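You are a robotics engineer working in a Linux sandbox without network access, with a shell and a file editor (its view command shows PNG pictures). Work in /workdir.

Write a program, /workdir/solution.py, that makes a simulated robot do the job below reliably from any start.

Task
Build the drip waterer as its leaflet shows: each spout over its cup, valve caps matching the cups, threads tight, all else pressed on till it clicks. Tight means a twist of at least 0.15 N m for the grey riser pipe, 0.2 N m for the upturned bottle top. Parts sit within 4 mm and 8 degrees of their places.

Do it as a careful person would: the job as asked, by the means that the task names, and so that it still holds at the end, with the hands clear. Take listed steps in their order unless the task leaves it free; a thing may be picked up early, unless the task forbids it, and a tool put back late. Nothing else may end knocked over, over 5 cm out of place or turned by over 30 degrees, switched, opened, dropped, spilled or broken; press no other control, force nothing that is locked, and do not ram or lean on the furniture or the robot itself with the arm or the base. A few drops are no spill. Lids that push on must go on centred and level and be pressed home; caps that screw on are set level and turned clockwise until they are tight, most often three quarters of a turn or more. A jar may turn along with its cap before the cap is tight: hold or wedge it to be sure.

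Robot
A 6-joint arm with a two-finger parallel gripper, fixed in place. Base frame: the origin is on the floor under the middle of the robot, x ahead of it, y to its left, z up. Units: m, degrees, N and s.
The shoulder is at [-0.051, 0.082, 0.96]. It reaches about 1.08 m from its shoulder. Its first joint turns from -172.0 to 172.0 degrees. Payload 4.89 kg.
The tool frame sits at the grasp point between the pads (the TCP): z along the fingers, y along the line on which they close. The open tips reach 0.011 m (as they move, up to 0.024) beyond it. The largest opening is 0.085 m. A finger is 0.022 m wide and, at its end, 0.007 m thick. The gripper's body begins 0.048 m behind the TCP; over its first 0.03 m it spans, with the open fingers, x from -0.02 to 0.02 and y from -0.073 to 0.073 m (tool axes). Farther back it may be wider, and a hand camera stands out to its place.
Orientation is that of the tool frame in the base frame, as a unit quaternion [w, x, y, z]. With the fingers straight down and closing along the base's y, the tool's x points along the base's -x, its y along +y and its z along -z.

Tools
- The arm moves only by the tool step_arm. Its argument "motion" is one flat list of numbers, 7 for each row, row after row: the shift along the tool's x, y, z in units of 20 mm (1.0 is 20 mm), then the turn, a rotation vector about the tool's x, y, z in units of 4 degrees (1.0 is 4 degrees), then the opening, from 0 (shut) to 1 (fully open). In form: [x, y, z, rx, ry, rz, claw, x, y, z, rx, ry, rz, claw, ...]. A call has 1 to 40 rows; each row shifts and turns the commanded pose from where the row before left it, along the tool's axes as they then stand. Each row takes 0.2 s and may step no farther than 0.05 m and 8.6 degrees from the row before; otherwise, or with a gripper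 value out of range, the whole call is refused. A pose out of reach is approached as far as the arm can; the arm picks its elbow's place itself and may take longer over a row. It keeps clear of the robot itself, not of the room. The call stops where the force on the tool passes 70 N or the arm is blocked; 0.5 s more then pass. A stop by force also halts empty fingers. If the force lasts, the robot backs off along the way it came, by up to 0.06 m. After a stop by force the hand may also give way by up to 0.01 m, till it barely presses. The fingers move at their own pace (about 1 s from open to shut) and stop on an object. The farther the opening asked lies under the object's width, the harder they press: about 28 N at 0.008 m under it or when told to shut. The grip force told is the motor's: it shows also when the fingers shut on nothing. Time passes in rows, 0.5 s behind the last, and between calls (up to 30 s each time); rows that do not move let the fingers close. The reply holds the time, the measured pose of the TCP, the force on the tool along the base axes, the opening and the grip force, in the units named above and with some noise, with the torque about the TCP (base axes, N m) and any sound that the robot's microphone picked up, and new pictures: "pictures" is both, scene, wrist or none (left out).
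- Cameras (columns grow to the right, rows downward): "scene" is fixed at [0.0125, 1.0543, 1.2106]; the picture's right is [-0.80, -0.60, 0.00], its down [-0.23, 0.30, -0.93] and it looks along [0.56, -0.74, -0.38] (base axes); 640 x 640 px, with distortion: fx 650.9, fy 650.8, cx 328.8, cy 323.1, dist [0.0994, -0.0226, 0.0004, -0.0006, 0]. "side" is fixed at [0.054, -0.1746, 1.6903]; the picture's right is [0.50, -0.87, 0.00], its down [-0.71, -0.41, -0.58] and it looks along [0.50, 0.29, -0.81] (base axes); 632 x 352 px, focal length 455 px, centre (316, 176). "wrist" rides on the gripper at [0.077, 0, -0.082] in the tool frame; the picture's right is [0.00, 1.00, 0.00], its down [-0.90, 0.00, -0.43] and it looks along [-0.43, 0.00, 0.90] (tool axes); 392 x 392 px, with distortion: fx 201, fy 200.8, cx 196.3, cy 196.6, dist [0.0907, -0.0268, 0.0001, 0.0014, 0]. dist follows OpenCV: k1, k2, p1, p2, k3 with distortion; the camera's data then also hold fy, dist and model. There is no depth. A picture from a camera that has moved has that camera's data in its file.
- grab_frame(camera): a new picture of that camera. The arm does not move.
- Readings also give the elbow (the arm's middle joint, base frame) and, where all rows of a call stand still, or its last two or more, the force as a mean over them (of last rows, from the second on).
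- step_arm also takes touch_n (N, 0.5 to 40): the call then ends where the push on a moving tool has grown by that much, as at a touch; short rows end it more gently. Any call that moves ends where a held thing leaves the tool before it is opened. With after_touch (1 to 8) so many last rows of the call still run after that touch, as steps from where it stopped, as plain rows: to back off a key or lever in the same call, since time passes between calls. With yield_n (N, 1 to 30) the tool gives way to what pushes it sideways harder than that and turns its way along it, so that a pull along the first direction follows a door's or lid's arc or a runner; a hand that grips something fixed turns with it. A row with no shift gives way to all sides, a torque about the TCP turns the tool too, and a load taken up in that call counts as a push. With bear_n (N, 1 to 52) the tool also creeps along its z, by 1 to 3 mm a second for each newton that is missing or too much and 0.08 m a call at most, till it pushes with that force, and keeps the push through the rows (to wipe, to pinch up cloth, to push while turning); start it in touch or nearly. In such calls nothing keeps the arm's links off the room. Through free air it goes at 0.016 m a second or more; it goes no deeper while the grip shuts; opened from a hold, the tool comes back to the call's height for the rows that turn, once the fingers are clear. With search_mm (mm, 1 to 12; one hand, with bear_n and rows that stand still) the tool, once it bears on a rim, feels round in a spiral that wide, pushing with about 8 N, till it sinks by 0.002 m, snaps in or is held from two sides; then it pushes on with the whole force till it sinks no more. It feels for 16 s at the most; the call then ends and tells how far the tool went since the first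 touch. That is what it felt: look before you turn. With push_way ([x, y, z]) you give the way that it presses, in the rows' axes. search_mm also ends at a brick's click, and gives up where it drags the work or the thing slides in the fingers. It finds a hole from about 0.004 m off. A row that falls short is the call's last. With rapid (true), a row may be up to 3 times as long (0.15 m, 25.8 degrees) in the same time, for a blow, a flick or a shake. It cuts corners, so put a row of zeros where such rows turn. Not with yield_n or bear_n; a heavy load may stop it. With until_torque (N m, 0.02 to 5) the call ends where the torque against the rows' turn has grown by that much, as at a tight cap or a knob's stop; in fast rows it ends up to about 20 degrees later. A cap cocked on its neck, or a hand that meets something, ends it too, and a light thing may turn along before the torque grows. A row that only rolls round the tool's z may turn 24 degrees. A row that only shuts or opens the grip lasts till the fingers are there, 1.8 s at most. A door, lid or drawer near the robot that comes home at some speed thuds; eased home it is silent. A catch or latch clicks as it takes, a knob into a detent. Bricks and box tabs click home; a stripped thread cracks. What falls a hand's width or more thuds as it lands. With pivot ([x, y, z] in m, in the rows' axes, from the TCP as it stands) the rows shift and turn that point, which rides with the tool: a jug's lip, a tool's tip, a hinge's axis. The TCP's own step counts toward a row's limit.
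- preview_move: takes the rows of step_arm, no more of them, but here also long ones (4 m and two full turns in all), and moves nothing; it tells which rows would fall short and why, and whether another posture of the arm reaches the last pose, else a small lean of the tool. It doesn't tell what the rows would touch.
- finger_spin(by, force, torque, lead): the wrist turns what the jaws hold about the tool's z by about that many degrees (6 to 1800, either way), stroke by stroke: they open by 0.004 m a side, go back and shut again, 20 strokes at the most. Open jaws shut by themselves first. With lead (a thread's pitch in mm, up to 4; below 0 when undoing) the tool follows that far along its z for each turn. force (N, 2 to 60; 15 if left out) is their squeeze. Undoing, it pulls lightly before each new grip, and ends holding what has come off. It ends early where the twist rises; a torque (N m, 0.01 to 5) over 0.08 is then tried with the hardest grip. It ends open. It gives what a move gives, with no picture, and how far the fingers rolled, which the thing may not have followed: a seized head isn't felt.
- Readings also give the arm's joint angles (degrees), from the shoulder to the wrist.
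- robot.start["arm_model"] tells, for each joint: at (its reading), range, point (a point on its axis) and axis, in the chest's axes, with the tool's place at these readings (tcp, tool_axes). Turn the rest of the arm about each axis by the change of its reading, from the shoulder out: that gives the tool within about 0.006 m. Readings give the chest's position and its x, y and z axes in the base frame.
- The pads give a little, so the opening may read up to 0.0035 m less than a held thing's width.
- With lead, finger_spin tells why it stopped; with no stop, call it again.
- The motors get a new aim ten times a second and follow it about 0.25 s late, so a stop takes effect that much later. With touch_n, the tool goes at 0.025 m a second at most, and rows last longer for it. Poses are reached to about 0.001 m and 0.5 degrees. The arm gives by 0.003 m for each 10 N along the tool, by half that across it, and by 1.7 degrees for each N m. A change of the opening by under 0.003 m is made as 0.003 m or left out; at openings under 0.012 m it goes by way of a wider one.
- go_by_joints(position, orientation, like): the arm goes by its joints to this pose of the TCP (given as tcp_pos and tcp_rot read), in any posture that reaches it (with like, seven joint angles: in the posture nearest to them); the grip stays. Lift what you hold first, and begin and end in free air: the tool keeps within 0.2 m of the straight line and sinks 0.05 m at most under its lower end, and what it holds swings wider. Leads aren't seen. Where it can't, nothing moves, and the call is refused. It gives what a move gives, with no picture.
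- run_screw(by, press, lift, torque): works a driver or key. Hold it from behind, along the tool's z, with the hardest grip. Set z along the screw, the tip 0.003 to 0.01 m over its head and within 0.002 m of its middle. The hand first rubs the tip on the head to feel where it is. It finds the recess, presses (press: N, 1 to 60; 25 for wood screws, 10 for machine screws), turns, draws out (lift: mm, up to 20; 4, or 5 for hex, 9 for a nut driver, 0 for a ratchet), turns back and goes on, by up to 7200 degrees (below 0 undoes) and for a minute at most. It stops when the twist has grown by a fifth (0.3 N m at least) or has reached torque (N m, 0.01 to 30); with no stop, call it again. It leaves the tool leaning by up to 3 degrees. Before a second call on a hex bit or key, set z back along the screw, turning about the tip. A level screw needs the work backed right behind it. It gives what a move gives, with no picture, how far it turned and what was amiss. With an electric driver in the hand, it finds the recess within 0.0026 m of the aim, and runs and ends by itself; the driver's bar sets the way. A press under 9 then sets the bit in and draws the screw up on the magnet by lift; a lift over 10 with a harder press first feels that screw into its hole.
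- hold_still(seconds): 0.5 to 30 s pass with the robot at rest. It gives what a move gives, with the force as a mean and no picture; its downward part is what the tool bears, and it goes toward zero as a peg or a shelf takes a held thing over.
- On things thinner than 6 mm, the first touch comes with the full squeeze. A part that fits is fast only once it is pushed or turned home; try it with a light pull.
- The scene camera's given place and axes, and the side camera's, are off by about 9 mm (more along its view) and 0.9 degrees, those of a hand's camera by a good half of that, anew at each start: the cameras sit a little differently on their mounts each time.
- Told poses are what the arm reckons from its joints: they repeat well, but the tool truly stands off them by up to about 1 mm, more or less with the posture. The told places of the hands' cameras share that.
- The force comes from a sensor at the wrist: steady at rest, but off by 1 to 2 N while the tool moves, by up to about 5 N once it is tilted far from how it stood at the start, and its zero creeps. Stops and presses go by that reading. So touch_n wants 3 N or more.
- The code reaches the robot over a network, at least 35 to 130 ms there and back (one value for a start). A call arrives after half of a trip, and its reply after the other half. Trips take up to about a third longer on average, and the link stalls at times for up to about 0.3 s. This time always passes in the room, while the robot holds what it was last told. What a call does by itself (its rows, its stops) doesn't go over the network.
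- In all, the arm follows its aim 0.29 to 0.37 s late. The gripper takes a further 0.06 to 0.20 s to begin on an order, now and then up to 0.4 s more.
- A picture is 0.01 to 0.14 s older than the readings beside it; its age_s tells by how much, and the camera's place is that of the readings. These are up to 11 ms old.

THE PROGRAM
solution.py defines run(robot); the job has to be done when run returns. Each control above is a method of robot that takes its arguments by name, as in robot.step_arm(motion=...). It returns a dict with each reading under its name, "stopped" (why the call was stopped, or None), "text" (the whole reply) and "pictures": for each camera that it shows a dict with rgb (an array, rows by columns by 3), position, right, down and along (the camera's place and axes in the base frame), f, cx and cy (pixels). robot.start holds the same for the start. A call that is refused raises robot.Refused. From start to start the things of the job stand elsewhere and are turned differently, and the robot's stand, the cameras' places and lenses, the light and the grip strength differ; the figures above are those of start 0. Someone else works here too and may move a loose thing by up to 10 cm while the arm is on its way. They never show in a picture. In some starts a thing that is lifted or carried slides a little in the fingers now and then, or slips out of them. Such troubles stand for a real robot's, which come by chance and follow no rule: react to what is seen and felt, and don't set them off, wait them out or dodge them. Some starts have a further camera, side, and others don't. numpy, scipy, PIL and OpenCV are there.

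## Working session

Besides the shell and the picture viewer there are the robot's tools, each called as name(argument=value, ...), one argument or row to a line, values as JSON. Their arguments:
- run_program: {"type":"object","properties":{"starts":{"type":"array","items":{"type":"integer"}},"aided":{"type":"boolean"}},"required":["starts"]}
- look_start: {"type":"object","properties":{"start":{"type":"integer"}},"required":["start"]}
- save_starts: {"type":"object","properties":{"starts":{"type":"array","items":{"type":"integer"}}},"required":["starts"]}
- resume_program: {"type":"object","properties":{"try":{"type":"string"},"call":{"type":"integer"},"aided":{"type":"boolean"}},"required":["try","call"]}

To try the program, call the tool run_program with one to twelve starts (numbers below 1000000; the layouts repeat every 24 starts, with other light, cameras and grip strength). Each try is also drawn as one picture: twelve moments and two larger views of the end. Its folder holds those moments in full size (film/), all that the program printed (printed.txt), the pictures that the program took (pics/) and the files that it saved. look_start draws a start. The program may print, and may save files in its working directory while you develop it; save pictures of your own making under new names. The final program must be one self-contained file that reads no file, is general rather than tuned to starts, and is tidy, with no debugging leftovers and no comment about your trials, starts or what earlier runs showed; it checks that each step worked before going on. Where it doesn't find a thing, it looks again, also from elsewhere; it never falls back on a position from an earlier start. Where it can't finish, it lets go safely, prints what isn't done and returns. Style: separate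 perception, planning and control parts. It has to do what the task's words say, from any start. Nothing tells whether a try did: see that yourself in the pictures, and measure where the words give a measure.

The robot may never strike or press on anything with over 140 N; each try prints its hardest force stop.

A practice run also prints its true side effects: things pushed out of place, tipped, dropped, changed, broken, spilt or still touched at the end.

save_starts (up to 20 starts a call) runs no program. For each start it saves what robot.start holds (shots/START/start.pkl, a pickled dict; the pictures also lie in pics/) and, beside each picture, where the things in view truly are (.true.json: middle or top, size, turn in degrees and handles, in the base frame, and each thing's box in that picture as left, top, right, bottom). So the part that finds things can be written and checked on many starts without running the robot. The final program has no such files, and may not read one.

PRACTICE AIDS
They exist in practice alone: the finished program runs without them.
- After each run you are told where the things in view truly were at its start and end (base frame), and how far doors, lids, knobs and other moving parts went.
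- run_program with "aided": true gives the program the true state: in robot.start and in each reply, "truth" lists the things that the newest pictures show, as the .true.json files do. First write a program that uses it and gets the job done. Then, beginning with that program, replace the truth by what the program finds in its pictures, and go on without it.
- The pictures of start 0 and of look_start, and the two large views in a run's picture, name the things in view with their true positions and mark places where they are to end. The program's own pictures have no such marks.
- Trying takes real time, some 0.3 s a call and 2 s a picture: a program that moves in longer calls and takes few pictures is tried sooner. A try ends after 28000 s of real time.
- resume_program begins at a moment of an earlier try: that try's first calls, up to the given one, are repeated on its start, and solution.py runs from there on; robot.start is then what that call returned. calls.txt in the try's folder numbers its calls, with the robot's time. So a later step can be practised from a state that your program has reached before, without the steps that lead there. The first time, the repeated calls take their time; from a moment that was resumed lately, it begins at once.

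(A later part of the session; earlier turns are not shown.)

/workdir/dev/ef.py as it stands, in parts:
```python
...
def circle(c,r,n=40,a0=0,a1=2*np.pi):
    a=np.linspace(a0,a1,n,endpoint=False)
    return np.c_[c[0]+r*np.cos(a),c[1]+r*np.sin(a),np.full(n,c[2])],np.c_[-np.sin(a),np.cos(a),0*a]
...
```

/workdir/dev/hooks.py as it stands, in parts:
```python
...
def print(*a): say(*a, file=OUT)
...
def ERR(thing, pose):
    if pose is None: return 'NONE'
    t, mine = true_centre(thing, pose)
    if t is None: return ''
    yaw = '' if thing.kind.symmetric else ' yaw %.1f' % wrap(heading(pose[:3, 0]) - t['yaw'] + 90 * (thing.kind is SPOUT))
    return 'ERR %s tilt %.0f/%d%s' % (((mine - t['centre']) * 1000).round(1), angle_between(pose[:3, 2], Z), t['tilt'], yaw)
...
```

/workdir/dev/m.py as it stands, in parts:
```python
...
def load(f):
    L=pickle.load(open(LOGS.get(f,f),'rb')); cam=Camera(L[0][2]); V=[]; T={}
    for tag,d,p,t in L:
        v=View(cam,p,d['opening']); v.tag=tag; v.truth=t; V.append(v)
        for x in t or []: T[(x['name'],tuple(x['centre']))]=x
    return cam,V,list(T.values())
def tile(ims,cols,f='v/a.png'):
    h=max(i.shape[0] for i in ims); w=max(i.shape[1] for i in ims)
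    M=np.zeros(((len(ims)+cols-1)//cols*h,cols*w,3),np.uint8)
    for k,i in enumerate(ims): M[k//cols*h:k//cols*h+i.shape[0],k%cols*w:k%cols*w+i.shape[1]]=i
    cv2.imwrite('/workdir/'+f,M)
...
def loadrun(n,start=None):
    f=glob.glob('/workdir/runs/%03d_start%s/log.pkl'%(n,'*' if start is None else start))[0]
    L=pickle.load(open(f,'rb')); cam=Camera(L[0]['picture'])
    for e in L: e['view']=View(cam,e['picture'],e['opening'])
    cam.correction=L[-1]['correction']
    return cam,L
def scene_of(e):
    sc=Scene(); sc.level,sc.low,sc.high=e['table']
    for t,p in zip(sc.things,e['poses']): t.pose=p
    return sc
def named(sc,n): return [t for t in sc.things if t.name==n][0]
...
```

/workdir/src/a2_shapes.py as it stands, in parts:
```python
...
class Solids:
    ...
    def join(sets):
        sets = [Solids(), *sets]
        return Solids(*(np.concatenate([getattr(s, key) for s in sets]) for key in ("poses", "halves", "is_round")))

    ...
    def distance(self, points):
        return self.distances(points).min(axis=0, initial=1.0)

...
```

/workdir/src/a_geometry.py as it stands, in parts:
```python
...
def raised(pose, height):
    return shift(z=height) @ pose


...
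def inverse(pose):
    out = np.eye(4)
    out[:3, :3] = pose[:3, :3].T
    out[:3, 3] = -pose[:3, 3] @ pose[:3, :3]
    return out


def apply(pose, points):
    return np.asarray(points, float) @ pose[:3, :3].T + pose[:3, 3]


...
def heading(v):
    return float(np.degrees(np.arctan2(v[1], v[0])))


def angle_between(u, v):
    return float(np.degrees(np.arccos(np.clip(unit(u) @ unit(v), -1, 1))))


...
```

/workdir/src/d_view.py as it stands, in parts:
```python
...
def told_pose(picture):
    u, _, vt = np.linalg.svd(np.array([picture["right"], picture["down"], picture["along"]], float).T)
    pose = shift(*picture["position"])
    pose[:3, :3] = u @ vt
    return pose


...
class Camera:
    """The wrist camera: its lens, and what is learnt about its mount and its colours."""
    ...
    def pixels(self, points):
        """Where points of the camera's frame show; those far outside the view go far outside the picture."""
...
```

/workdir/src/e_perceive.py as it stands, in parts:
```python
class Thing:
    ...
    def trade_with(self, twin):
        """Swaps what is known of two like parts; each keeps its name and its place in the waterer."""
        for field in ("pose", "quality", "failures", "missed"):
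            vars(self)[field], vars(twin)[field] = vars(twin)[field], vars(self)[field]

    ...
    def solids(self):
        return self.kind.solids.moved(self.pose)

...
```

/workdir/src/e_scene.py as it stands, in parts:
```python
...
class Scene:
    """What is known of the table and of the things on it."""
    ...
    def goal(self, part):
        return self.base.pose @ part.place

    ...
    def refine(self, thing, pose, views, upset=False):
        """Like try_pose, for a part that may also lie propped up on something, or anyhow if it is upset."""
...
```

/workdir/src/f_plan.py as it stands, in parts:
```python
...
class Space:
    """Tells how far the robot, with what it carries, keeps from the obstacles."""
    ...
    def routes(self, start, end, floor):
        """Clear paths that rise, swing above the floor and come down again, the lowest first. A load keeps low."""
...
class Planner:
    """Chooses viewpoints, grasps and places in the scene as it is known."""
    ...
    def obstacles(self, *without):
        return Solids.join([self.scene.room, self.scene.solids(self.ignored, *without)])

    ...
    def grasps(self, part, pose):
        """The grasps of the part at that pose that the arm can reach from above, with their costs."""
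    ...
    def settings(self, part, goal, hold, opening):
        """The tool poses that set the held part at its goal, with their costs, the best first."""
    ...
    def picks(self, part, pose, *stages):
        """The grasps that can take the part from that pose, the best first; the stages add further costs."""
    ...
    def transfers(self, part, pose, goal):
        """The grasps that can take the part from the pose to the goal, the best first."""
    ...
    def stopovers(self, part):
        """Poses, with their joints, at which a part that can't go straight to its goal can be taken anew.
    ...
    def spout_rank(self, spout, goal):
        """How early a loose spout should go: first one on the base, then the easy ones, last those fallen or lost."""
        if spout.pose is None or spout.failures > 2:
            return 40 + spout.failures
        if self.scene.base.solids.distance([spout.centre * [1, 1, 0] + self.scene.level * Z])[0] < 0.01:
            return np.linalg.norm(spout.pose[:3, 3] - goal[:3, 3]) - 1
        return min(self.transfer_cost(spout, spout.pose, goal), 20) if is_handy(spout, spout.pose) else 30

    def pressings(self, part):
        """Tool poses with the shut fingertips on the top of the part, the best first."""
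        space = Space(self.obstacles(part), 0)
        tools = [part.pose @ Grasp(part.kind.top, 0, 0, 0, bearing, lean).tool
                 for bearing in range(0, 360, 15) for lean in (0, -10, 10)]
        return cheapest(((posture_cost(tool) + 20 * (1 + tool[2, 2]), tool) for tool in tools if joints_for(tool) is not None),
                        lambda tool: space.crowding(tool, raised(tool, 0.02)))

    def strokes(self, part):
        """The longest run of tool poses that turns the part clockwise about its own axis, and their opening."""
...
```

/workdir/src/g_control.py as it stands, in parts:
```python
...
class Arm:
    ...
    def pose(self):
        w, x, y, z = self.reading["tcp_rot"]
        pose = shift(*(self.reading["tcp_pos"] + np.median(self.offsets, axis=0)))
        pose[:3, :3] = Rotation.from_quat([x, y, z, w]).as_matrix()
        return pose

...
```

```bash
cd /workdir; (python dev/t5.py 23:19 23:21 23:18 23:17 23:22 21:5 21:6 21:7 21:8 21:9 21:10 > /tmp/a.txt &  python dev/t5.py 23:0 23:3 23:4 23:29 23:36 21:11 21:12 21:13 21:14 21:15 21:16 > /tmp/b.txt; wait); cat /tmp/a.txt /tmp/b.txt | sed 's/ [a-z][a-z][a-z] 0\.\([0-9][0-9]\)/ \1/g' | cut -c1-150; cat > dev/q24.py <<'E'
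exec(open('/workdir/dev/m.py').read())
exec(open('/workdir/dev/hooks.py').read().split('def true_centre')[1].join(['def true_centre','']).split('class Spy')[0])
errs=[]
for r,s in [(23,s) for s in (36,19,21,18,17,22,0,3,4,29)]:
    cam,L=loadrun(r,s)
    for i,e in enumerate(L[:70]):
        if e['by'][0]=='take' and all(x['by'][0]=='look_at' for x in L[i-3:i]):
            sc=scene_of(e); p=min(sc.parts,key=lambda p:np.linalg.norm(p.centre-e['view'].tool[:3,3]) if p.pose is not None else 9)
            if not p.name.endswith('cup'): continue
            TRUTH=e['truth']; row=sc.refine(p,p.pose,[x['view'] for x in L[i-3:i]]); y=float(ERR(p,row[1]).split()[-1]); errs.append(y)
            if abs(y)>3: print(s,e['call'],p.name,ERR(p,row[1]))
print(len(errs),np.round(np.percentile(np.abs(errs),[50,90,100]),1))
E
python dev/q24.py
```

```text
19 7s 75 46 69 78 60 55 62 57 69 79 84 69 37 45 46 46 75 58 59 72 81 block yaw 90
     yellow cup ERR [ 2.3  6.9 -0. ] tilt 0/0 yaw -2.1
     white cup ERR [ 1.4  3.4 -0. ] tilt 0/0 yaw -1.4
     white valve cap ERR [2.8 0.8 0.5] tilt 0/0
     yellow cup's spout ERR [ 2.7  0.2 -0. ] tilt 0/1 yaw 0.5
     blue cup's spout ERR [ 2.9 -0.2 -0. ] tilt 0/1 yaw 0.6
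     riser pipe ERR [ 0.9  3.3 -0.1] tilt 93/93
21 9s 75 55 81 79 63 61 69 57 82 84 88 77 45 44 48 48 58 63 68 80 82 block yaw 90
18 7s 78 49 79 84 66 60 67 59 84 82 87 81 37 41 47 47 82 67 74 64 83 block yaw 90
17 8s 79 43 81 83 70 65 64 57 84 82 84 76 44 46 48 48 71 64 80 68 83 block yaw 90
22 7s 76 63 83 78 60 56 59 65 82 80 85 71 44 45 46 44 75 65 66 81 83 block yaw 90
5 8s 80 65 81 77 66 62 68 62 84 81 86 74 43 44 47 49 78 65 72 82 79 block yaw 90
6 14s 76 55 73 76 60 52 58 52 69 74 78 69 37 39 42 42 45 55 60 79 72 block yaw 90
     drain cap ERR [ -2.5 365.4   0.2] tilt 0/0
7 8s 76 58 82 91 71 74 60 56 88 82 86 66 44 47 45 42 85 70 66 64 84 block yaw 91
8 7s 78 54 82 91 62 67 64 59 83 82 86 79 42 43 47 48 79 68 73 64 83 block yaw 89
9 8s 77 59 82 82 63 66 63 55 83 83 84 71 44 46 43 44 76 64 69 74 83 block yaw 91
10 8s 78 61 82 82 64 62 66 64 85 80 87 66 43 47 46 44 65 58 81 72 83 block yaw 90
0 7s 80 60 87 83 62 60 65 62 82 81 83 79 45 47 48 47 81 67 74 80 82 block yaw 90
3 7s 79 61 85 80 68 68 66 60 79 84 85 76 47 48 47 45 82 59 71 82 74 block yaw 90
4 7s 80 55 87 82 67 67 68 53 85 83 85 77 46 47 47 46 74 61 70 64 83 block yaw 86
29 7s 80 56 81 32 64 57 63 62 82 80 83 73 41 40 42 46 74 59 68 54 78 block yaw -85
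36 6s 77 67 71 77 59 52 60 56 81 82 73 75 39 36 42 46 66 59 61 80 78 block yaw 90
11 9s 81 60 83 84 62 71 64 57 81 81 53 80 44 46 47 46 66 61 74 74 80 block yaw 90
12 7s 79 65 82 82 63 57 63 60 86 82 72 81 39 35 43 48 72 62 68 79 80 block yaw 90
13 10s 80 45 82 87 60 62 64 61 83 80 80 73 42 44 46 47 74 65 68 66 78 block yaw 92
14 7s 78 64 69 77 63 54 55 52 82 76 79 76 39 38 43 42 67 63 73 70 73 block yaw 101
15 9s 76 49 82 86 55 57 57 50 75 80 81 71 40 42 43 46 67 63 66 57 79 block yaw 86
     blue cup ERR [ 0.4  4.9 -0.3] tilt 0/0 yaw 32.4
16 8s 81 65 88 84 64 70 69 57 85 83 86 75 44 47 49 48 81 61 66 81 79 block yaw 94
     red cup ERR [ 2.7  0.5 -0.5] tilt 0/0 yaw -4.8
18 127 yellow cup ERR [ 1.7  1.6 -0.8] tilt 0/0 yaw -5.1
18 177 white cup ERR [ 1.1  1.6 -0.9] tilt 0/0 yaw -5.3
49 [1.2 2.1 5.3]
```

```bash
cd /workdir; cat dev/q13.py; ls shots; ls -d runs/*start68 runs/*start71 runs/*start20 runs/*start23 2>/dev/null
```

```text
__name__='x'
exec(open('/workdir/dev/q9.py').read())
import os
SC=pickle.load(open('dev/scenes.pkl','rb')) if os.path.exists('dev/scenes.pkl') else {}
for s in sorted(LOGS):
    if s not in SC:
        sc,V,T=survey(s); SC[s]=(sc.level,sc.low,sc.high,[t.pose for t in sc.things])
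pickle.dump(SC,open('dev/scenes.pkl','wb'))
for s in [int(a) for a in sys.argv[1:]] or sorted(SC):
    sc=Scene(); sc.level,sc.low,sc.high,ps=SC[s]
    for t,p in zip(sc.things,ps): t.pose=p
    pl=Planner(sc); out=[]; t0=time.time()
    for p in sc.parts:
        r=next(pl.transfers(p,p.pose,sc.goal(p)),None)
        if r:
            c,g=r; hold=inverse(g.tool); tool=next(pl.settings(p,sc.goal(p),hold,g.width+RELEASE))[1]
            path=next(Space(pl.obstacles(p),g.width,p,hold).routes(raised(p.pose@g.tool,LIFT),raised(tool,HOVER),sc.level+CARRY_HEIGHT),None)
            if c>1.5 or not path: out.append('%s %.1f l%d%s%s'%(p.name[:1]+p.name[-1:],c,g.lean,' b%d h%d'%(g.bearing,g.key[0]*1000) if p.kind is SPOUT else '','' if path else ' NOPATH'))
        else:
            t1=time.time(); r=next(pl.stopovers(p,sc.goal(p)),None); out.append(p.name+(' NONE' if r is None else ' via %s t%d'%(r[:2,3].round(2),angle_between(r[:3,2],Z)))+' %ds'%(time.time()-t1))
        p.pose=sc.goal(p)
        if p.joint.torque: out.append('arc %d'%(8*len(pl.strokes(p,(0.08,0.024,0.016) if p.kind is PIPE else (0.11,0.057,0.008))[0])))
        if p.joint.fixing=='press' and not next(pl.pressings(p),None): out.append('NOPRESS '+p.name)
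    print(s,', '.join(out),round(time.time()-t0))
0
1
10
11
12
13
14
15
16
17
18
19
2
20
21
22
23
3
4
5
6
7
8
9
runs/017_start68
runs/017_start71
```

look_start(
  start=68,
)

```text
time_s: 0.0
tcp_pos: [0.5755, -0.0711, 1.0472]
tcp_rot: [0.0, 0.0, 1.0, 0.0]
ft_force: [0.0, 0.0, 0.0]
torque: [0.0, 0.0, 0.0]
opening: 0.0852
finger_force: 0.0
joint angles: [-22.8, 3.1, 0.0, 101.0, 104.0, 90.0, -22.8]
elbow: [0.0841, -0.002, 1.3842]
chest position: [-0.0, 0.0001, 0.96]
chest axes: [[1.0, 0.0, 0.0], [0.0, 1.0, 0.0], [0.0, 0.0, 1.0]]
pictures: runs/026_start68/pics/000_scene.png, runs/026_start68/pics/000_wrist.png, runs/026_start68/pics/000_side.png
```

```bash
cd /workdir; python - <<'E'
import cv2,numpy as np
a=cv2.imread('runs/026_start68/pics/000_scene.png'); b=cv2.imread('shots/20/pics/000_side.png') if 0 else cv2.imread('runs/026_start68/pics/000_side.png')
b=cv2.resize(b,None,fx=a.shape[0]/b.shape[0],fy=a.shape[0]/b.shape[0]); cv2.imwrite('v/a.png',np.hstack([a,b]))
E
cat > dev/q13.py <<'E'
exec(open('/workdir/dev/m.py').read())
SC=pickle.load(open('dev/scenes.pkl','rb'))
def scene(s):
    sc=Scene(); sc.level,sc.low,sc.high,ps=SC[s]
    for t,p in zip(sc.things,ps): t.pose=p
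    return sc
for s in ([int(a) for a in sys.argv[1:]] or sorted(SC)) if __name__=='__main__' else ():
    sc=scene(s); pl=Planner(sc); out=[]; t0=time.time()
    for p in sc.parts:
        if p.kind is SPOUT:
            loose=[o for o in sc.parts if o.kind is SPOUT and not o.fixed]; p.trade_with(min(loose,key=lambda o:pl.spout_rank(o,sc.goal(p))))
        r=next(pl.transfers(p,p.pose,sc.goal(p)),None)
        if r:
            c,g=r; hold=inverse(g.tool); tool=next(pl.settings(p,sc.goal(p),hold,g.width+RELEASE))[1]
            path=next(Space(pl.obstacles(p),g.width,p,hold).routes(raised(p.pose@g.tool,LIFT),raised(tool,p.joint.entry+0.014),sc.level+CARRY_HEIGHT),None)
            if c>2.5 or not path: out.append('%s %.1f l%d%s%s'%(p.name[:1]+p.name[-1:],c,g.lean,' b%d h%d'%(g.bearing,g.key[0]*1000) if p.kind is SPOUT else '','' if path else ' NOPATH'))
        else:
            t1=time.time(); r=next(pl.stopovers(p),None); out.append(p.name+(' NONE' if r is None else ' via t%d'%(angle_between(r[0][:3,2],Z)))+' %ds'%(time.time()-t1))
        p.pose=sc.goal(p); p.fixed=True
        if p.joint.torque and (n:=8*len(pl.strokes(p)[0]))<200: out.append('arc %d'%n)
        if p.joint.fixing=='press' and not next(pl.pressings(p),None): out.append('NOPRESS '+p.name)
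    print(s%24,s,'base',sc.base.pose[:2,3].round(2),round(heading(sc.base.pose[:3,0])),'x1 %.3f'%sc.high[0],', '.join(out),round(time.time()-t0),flush=True)
E
python -c "
import pickle; print(sorted(pickle.load(open('dev/scenes.pkl','rb'))))"; python dev/q13.py 68 71
```

```text
[50, 51, 53, 56, 57, 58, 63, 64, 65, 66, 67, 68, 69, 71]
20 68 base [0.61 0.35] -178 x1 0.835 drain cap NONE 1s, riser pipe NONE 41s, arc 24, strainer NONE 134s, bottle top NONE 74s, arc 144 285
23 71 base [0.72 0.2 ] -177 x1 0.985 re 3.3 l-55, arc 96 20
```

View /workdir/v/a.png

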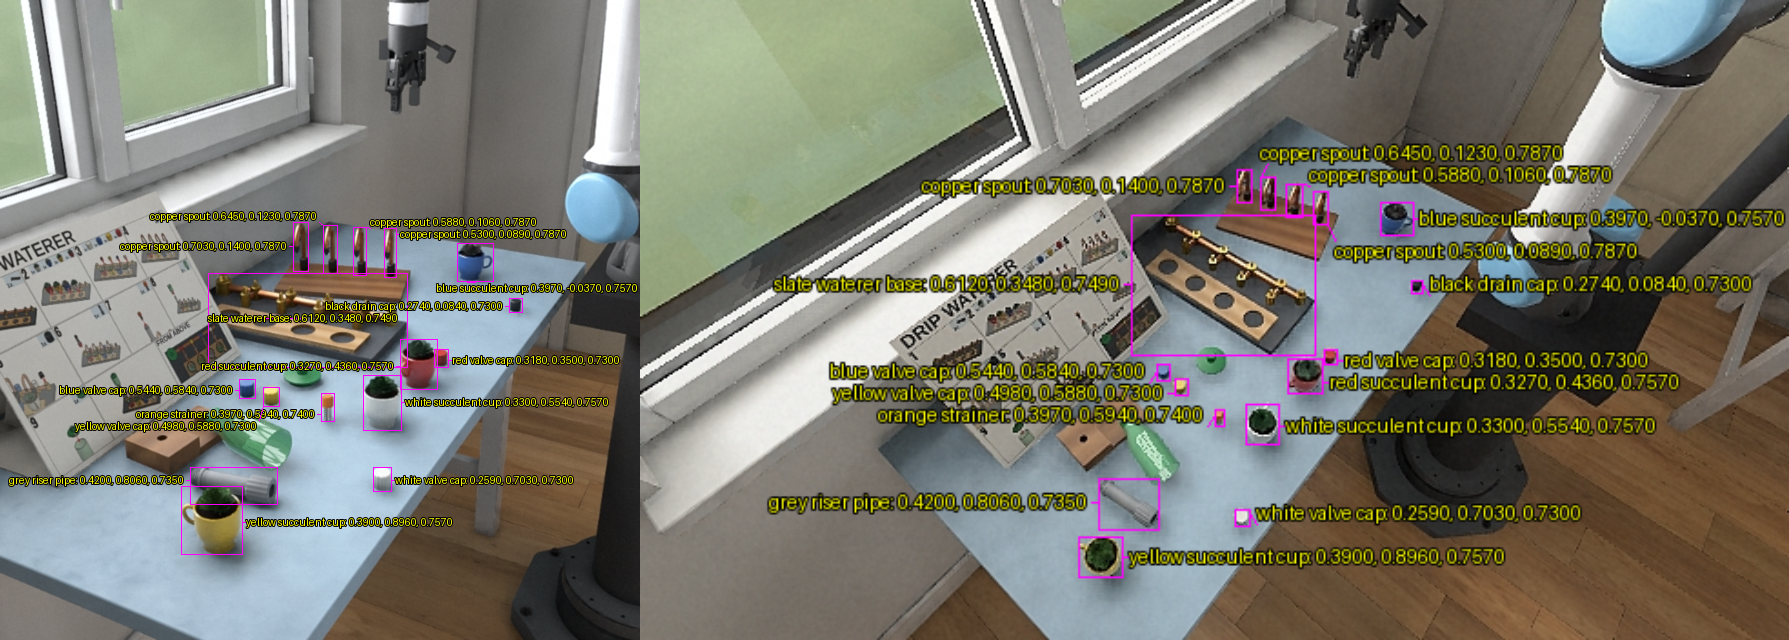

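```bash
cd /workdir; sed -n 1,50p src/c_arm.py; cat > dev/q25.py <<'E'
__name__='x'
exec(open('/workdir/dev/q13.py').read())
sc=scene(68); pl=Planner(sc); p=named(sc,'drain cap'); print(p.pose.round(3), len(list(pl.grasps(p,p.pose))), next(pl.picks(p,p.pose),None))
print([(t.name,round(t.solids.distance([p.centre])[0],3)) for t in sc.things if t.solids.distance([p.centre])[0]<0.1])
import json
ims=[]
for f in ('shots/20','shots/23'):
    d=pickle.load(open(f+'/start.pkl','rb')); s2=scene(68 if '20' in f else 71)
    for c in ('scene',):
        pic=d['pictures'][c]; cam=Camera(pic); im=pic['rgb'][...,::-1].copy(); T=inverse(told_pose(pic)); x1=s2.high[0]
        for x,z in ((x1,0.72),(x1-0.046,0.72+0.175),(x1-0.046,0.72+0.213)):
            for u in cam.pixels(apply(T,np.array([[x,y,z] for y in np.arange(-0.3,1,0.03)]))): cv2.circle(im,tuple(np.round(u).astype(int).tolist()),1,(255,0,255),-1)
        ims.append(im)
tile(ims,2)
E
python dev/q25.py
```

```text
# ======================================================================================
# Model of the robot
# ======================================================================================

SHOULDER = np.array([0.06, 0.0, 0.96])
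UPPER_ARM, FOREARM, WRIST_SIDE, WRIST_LINK, HAND_LENGTH = 0.425, 0.392, 0.134, 0.100, 0.242
JOINT_RANGE = np.array([[-165, 165], [-90, 108], [12, 152], [-60, 268], [22, 158], [-171, 171]])
MAX_OPENING = 0.085


def arm_frames(q):
    """The elbow, the two wrist points, the normal of the arm's plane and the tool's pose."""
    q1, q2, q3, q4, q5, q6 = np.radians(q)
    out, normal = np.array([np.cos(q1), np.sin(q1), 0]), np.array([-np.sin(q1), np.cos(q1), 0])
    elbow = SHOULDER + UPPER_ARM * (np.sin(q2) * out + np.cos(q2) * Z)
    wrist = elbow + FOREARM * (np.sin(q2 + q3) * out + np.cos(q2 + q3) * Z)
    slope = q2 + q3 - q4
    link = np.cos(slope) * out - np.sin(slope) * Z
    centre = wrist + WRIST_SIDE * normal + WRIST_LINK * link
    z = np.cos(q5) * normal + np.sin(q5) * np.cross(normal, link)
    x = -np.cos(q6) * link - np.sin(q6) * np.cross(z, link)
    tool = np.eye(4)
    tool[:3] = np.c_[x, np.cross(z, x), z, centre + HAND_LENGTH * z]
    return elbow, wrist, centre, normal, tool


def joints_for(tool):
    """The joint angles of a tool pose with the elbow up, or None if it is out of range."""
    x, z = tool[:3, 0], tool[:3, 2]
    centre = tool[:3, 3] - HAND_LENGTH * z - SHOULDER
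    radius = np.hypot(centre[0], centre[1])
    if radius < WRIST_SIDE + 0.06:
        return None
    q1 = np.arctan2(centre[1], centre[0]) - np.arcsin(WRIST_SIDE / radius)
    out, normal = np.array([np.cos(q1), np.sin(q1), 0]), np.array([-np.sin(q1), np.cos(q1), 0])
    slope = np.arctan2(-(z @ out), -z[2])
    link = np.cos(slope) * out - np.sin(slope) * Z
    wrist = centre - WRIST_LINK * link
    a, b = wrist @ out, wrist[2]
    cosine = (a * a + b * b - UPPER_ARM ** 2 - FOREARM ** 2) / (2 * UPPER_ARM * FOREARM)
    if abs(cosine) > 1:
        return None
    q3 = np.arccos(cosine)
    q2 = np.arctan2(a, b) - np.arctan2(FOREARM * np.sin(q3), UPPER_ARM + FOREARM * cosine)
    q6 = np.arctan2(link @ tool[:3, 1], -(link @ x))
    q = np.degrees([q1, q2, q3, q2 + q3 - slope, np.arccos(np.clip(z @ normal, -1, 1)), q6])
    return q if np.all((q > JOINT_RANGE[:, 0]) & (q < JOINT_RANGE[:, 1])) else None

[[ 1.     0.012  0.     0.596]
 [-0.012  1.     0.     0.079]
 [ 0.     0.     1.     0.72 ]
 [ 0.     0.     0.     1.   ]] 1624 None
[('spout rack', np.float64(-0.002)), ("yellow cup's spout", np.float64(0.051)), ("blue cup's spout", np.float64(0.002)), ("white cup's spout", np.float64(0.052)), ('drain cap', np.float64(-0.01))]
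```

View /workdir/v/a.png

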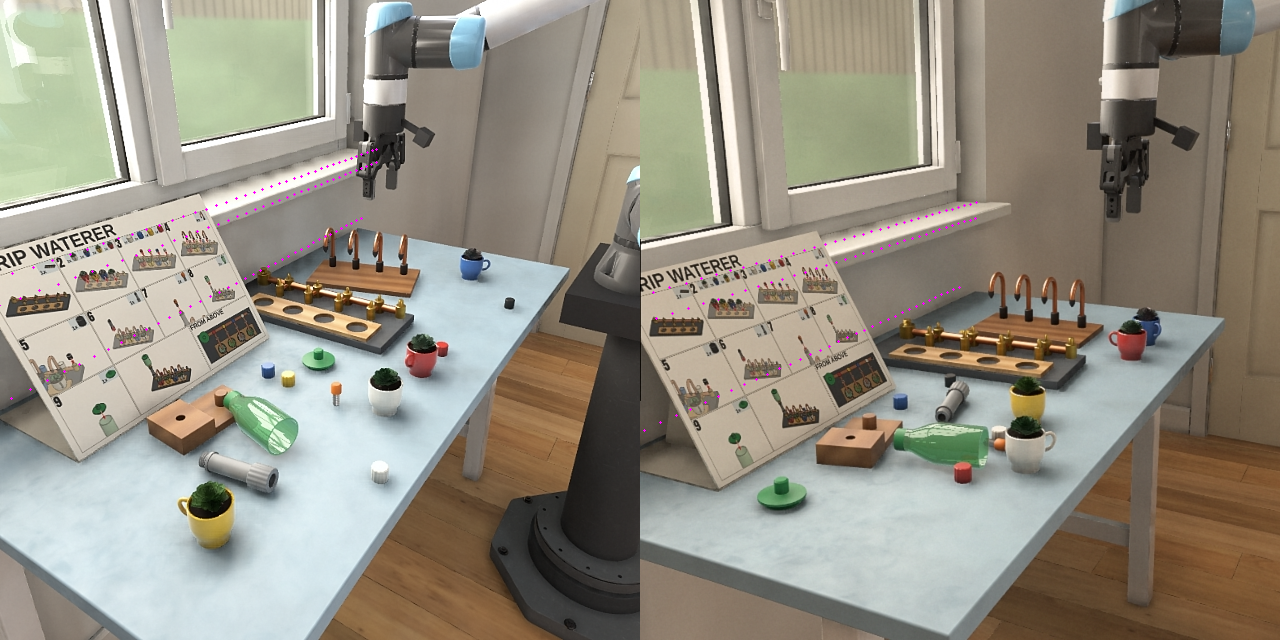

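```bash
cd /workdir; ls; wc -l src/*; cat src/i_job.py
```

```text
__pycache__
dev
ex0.py
lib0.py
mont.py
pics
runs
shots
solution.py
src
start0
tr.py
v
   202 src/a2_shapes.py
   104 src/a_geometry.py
   143 src/b_models.py
   106 src/c_arm.py
   180 src/d_view.py
   258 src/e_perceive.py
   257 src/e_scene.py
   329 src/f_plan.py
    86 src/g_control.py
   344 src/h_skills.py
   159 src/i_job.py
  2168 total


# ======================================================================================
# The job
# ======================================================================================

ROUNDS, ATTEMPTS = 2, 5


class Job:
    """Puts the parts on the base, one by one in the leaflet's order."""

    def __init__(self, robot):
        self.scene, self.arm = Scene(), Arm(robot)
        self.planner = Planner(self.scene)
        self.hand = Hand(self.arm, self.planner)
        self.scout = Scout(self.hand)
        self.doubted = np.eye(4)

    def take(self, part, goal):
        """Picks the part up with a grasp that suits the goal. A last glance may call that off, once for each place."""
        _, grasp = self.hand.reach_one_of(
            self.planner.transfers(part, part.pose, goal),
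            lambda option: [part.pose @ option[1].tool @ shift(z=-BACK_OFF), option[1].opening])
        DEBUG("grasp", grasp.key, grasp.bearing)
        pose = self.scout.still_there(part, self.scout.look())
        if pose is not None:
            part.pose = pose
        elif apart(part.kind, part.pose, self.doubted) > 0.003:
            self.doubted = part.pose
            raise Trouble("it is no longer where it was")
        self.hand.close_on(part, part.pose @ grasp.tool, grasp.width)
        SNAP(self.scout)
        part.clicked = False
        self.hand.lift()

    def set_down(self, part, goal, joint):
        """Brings the held part to a pose on the table, or on the base wherever that now is, and lowers it there."""
        hand, base = self.hand, self.scene.base
        place, hover = inverse(base.pose) @ goal, joint.entry + 0.014
        for again in (False, True):
            _, tool = hand.reach_one_of(self.planner.settings(part, goal, hand.hold, hand.width + RELEASE),
                                        lambda option: [raised(option[1], hover)])
            if joint is not ON_TABLE:
                seen = self.scout.still_there(base, self.scout.look())
                if seen is None and not again:
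                    self.scout.locate(base)
                    goal = base.pose @ place
                    continue
                tool = tool if seen is None else seen @ inverse(base.pose) @ tool
            if hand.lower(tool, joint):
                return
            hand.rise(hover)
        raise Trouble("it does not slide onto its seat")

    def restand(self, part):
        """Moves the part to where it can be taken anew for its goal."""
        pose, joint = next(self.planner.stopovers(part), (None, None))
        if pose is None:
            raise Trouble("there is no way to take it")
        DEBUG("stopover", part.name, pose[:3, 2:].T.round(3).tolist())
        self.take(part, pose)
        self.set_down(part, pose, joint)
        self.hand.release()
        self.hand.back_off()
        self.scout.locate(part)

    def fetch(self, part):
        """Gets the part into the hand. A spout that has left its rack is first set true, for it sticks as it clicks."""
        for other in self.planner.in_the_way(part):
            self.scout.locate(other)
            if next(self.planner.stopovers(other), None):
                self.restand(other)
        for turns in range(5):
            goal = self.scene.goal(part)
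            askew = part.kind is SPOUT and not self.scene.is_on_rack(part) and gap(part.pose, goal)[1] > 3 * turns ** 0.5
            if is_handy(part, part.pose) and not askew and self.planner.transfer_cost(part, part.pose, goal) < np.inf:
                return self.take(part, goal)
            self.restand(part)
        raise Trouble("it can't be stood up")

    def choose_spout(self, part):
        """The spouts are all alike, so this one trades places with the loose one that should go next."""
        loose = [other for other in self.scene.parts if other.kind is SPOUT and not other.fixed and not other.clicked]
        if part in loose:
            part.trade_with(min(loose, key=lambda other: self.planner.spout_rank(other, self.scene.goal(part))))

    def install(self, part):
        hand, fixing = self.hand, part.joint.fixing
        self.choose_spout(part)
        self.scout.locate(part)
        if not self.scene.is_seated(part, part.pose) or fixing == "push" and not part.clicked:
            self.fetch(part)
            self.arm.sounds.clear()
            self.set_down(part, self.scene.goal(part), part.joint)
            part.clicked = hand.push_home() if fixing == "push" else self.arm.clicked
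            hand.release()
            hand.back_off()
        if fixing == "press" and not part.clicked:
            part.clicked = hand.press(part)
        if fixing in ("press", "push") and not part.clicked:
            raise Trouble("it does not click")
        if fixing == "screw":
            hand.screw(part, self.scene.goal(part))
        part.pose = self.scene.goal(part)
        if not self.scout.sees_in_place(part):
            raise Trouble("it is not to be seen in its place")
        part.fixed = True

    def put_aside(self, part):
        """Lowers the held part onto a free spot of the table, or else onto whatever is beneath it."""
        hand = self.hand
        with contextlib.suppress(Trouble):
            hand.lift()
            for pose in self.planner.resting_places(part):
                if next(self.planner.settings(part, pose, hand.hold, hand.width + RELEASE), None):
                    return self.set_down(part, pose, ON_TABLE)
        if hand.part is not None:
            hand.feel(raised(self.arm.aim, self.scene.level - part.centre[2]), ON_TABLE.force, step=0.004)

    def recover(self):
        """Frees the hand and draws it back."""
        with contextlib.suppress(Trouble):
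            if self.hand.part is not None:
                self.put_aside(self.hand.part)
        with contextlib.suppress(Trouble):
            if self.arm.asked == 0 and self.arm.opening > 0.002:
                self.hand.release(self.arm.opening + RELEASE)
            self.hand.back_off()

    def attempt(self, name, step, part=None):
        """Tries a step till it works, a few times at most; tells whether it did."""
        for _ in range(ATTEMPTS):
            try:
                DEBUG("=====", name)
                step()
                return True
            except Trouble as trouble:
                print(f"{name}: {trouble}")
                if part is not None:
                    part.failures += 1
                self.recover()
        return False

    def run(self):
        parts = self.scene.parts
        if self.attempt("survey", self.scout.survey):
            for _ in range(ROUNDS):
                for part in parts:
                    if not part.fixed and all(other.fixed for other in parts if other.name == part.beneath):
                        self.attempt(part.name, functools.partial(self.install, part), part)
                self.attempt("review", self.scout.review)
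                if all(part.fixed for part in parts):
                    return print("The waterer is built.")
        print("Not done: " + ", ".join(part.name for part in parts if not part.fixed))


def run(robot):
    Job(robot).run()
```

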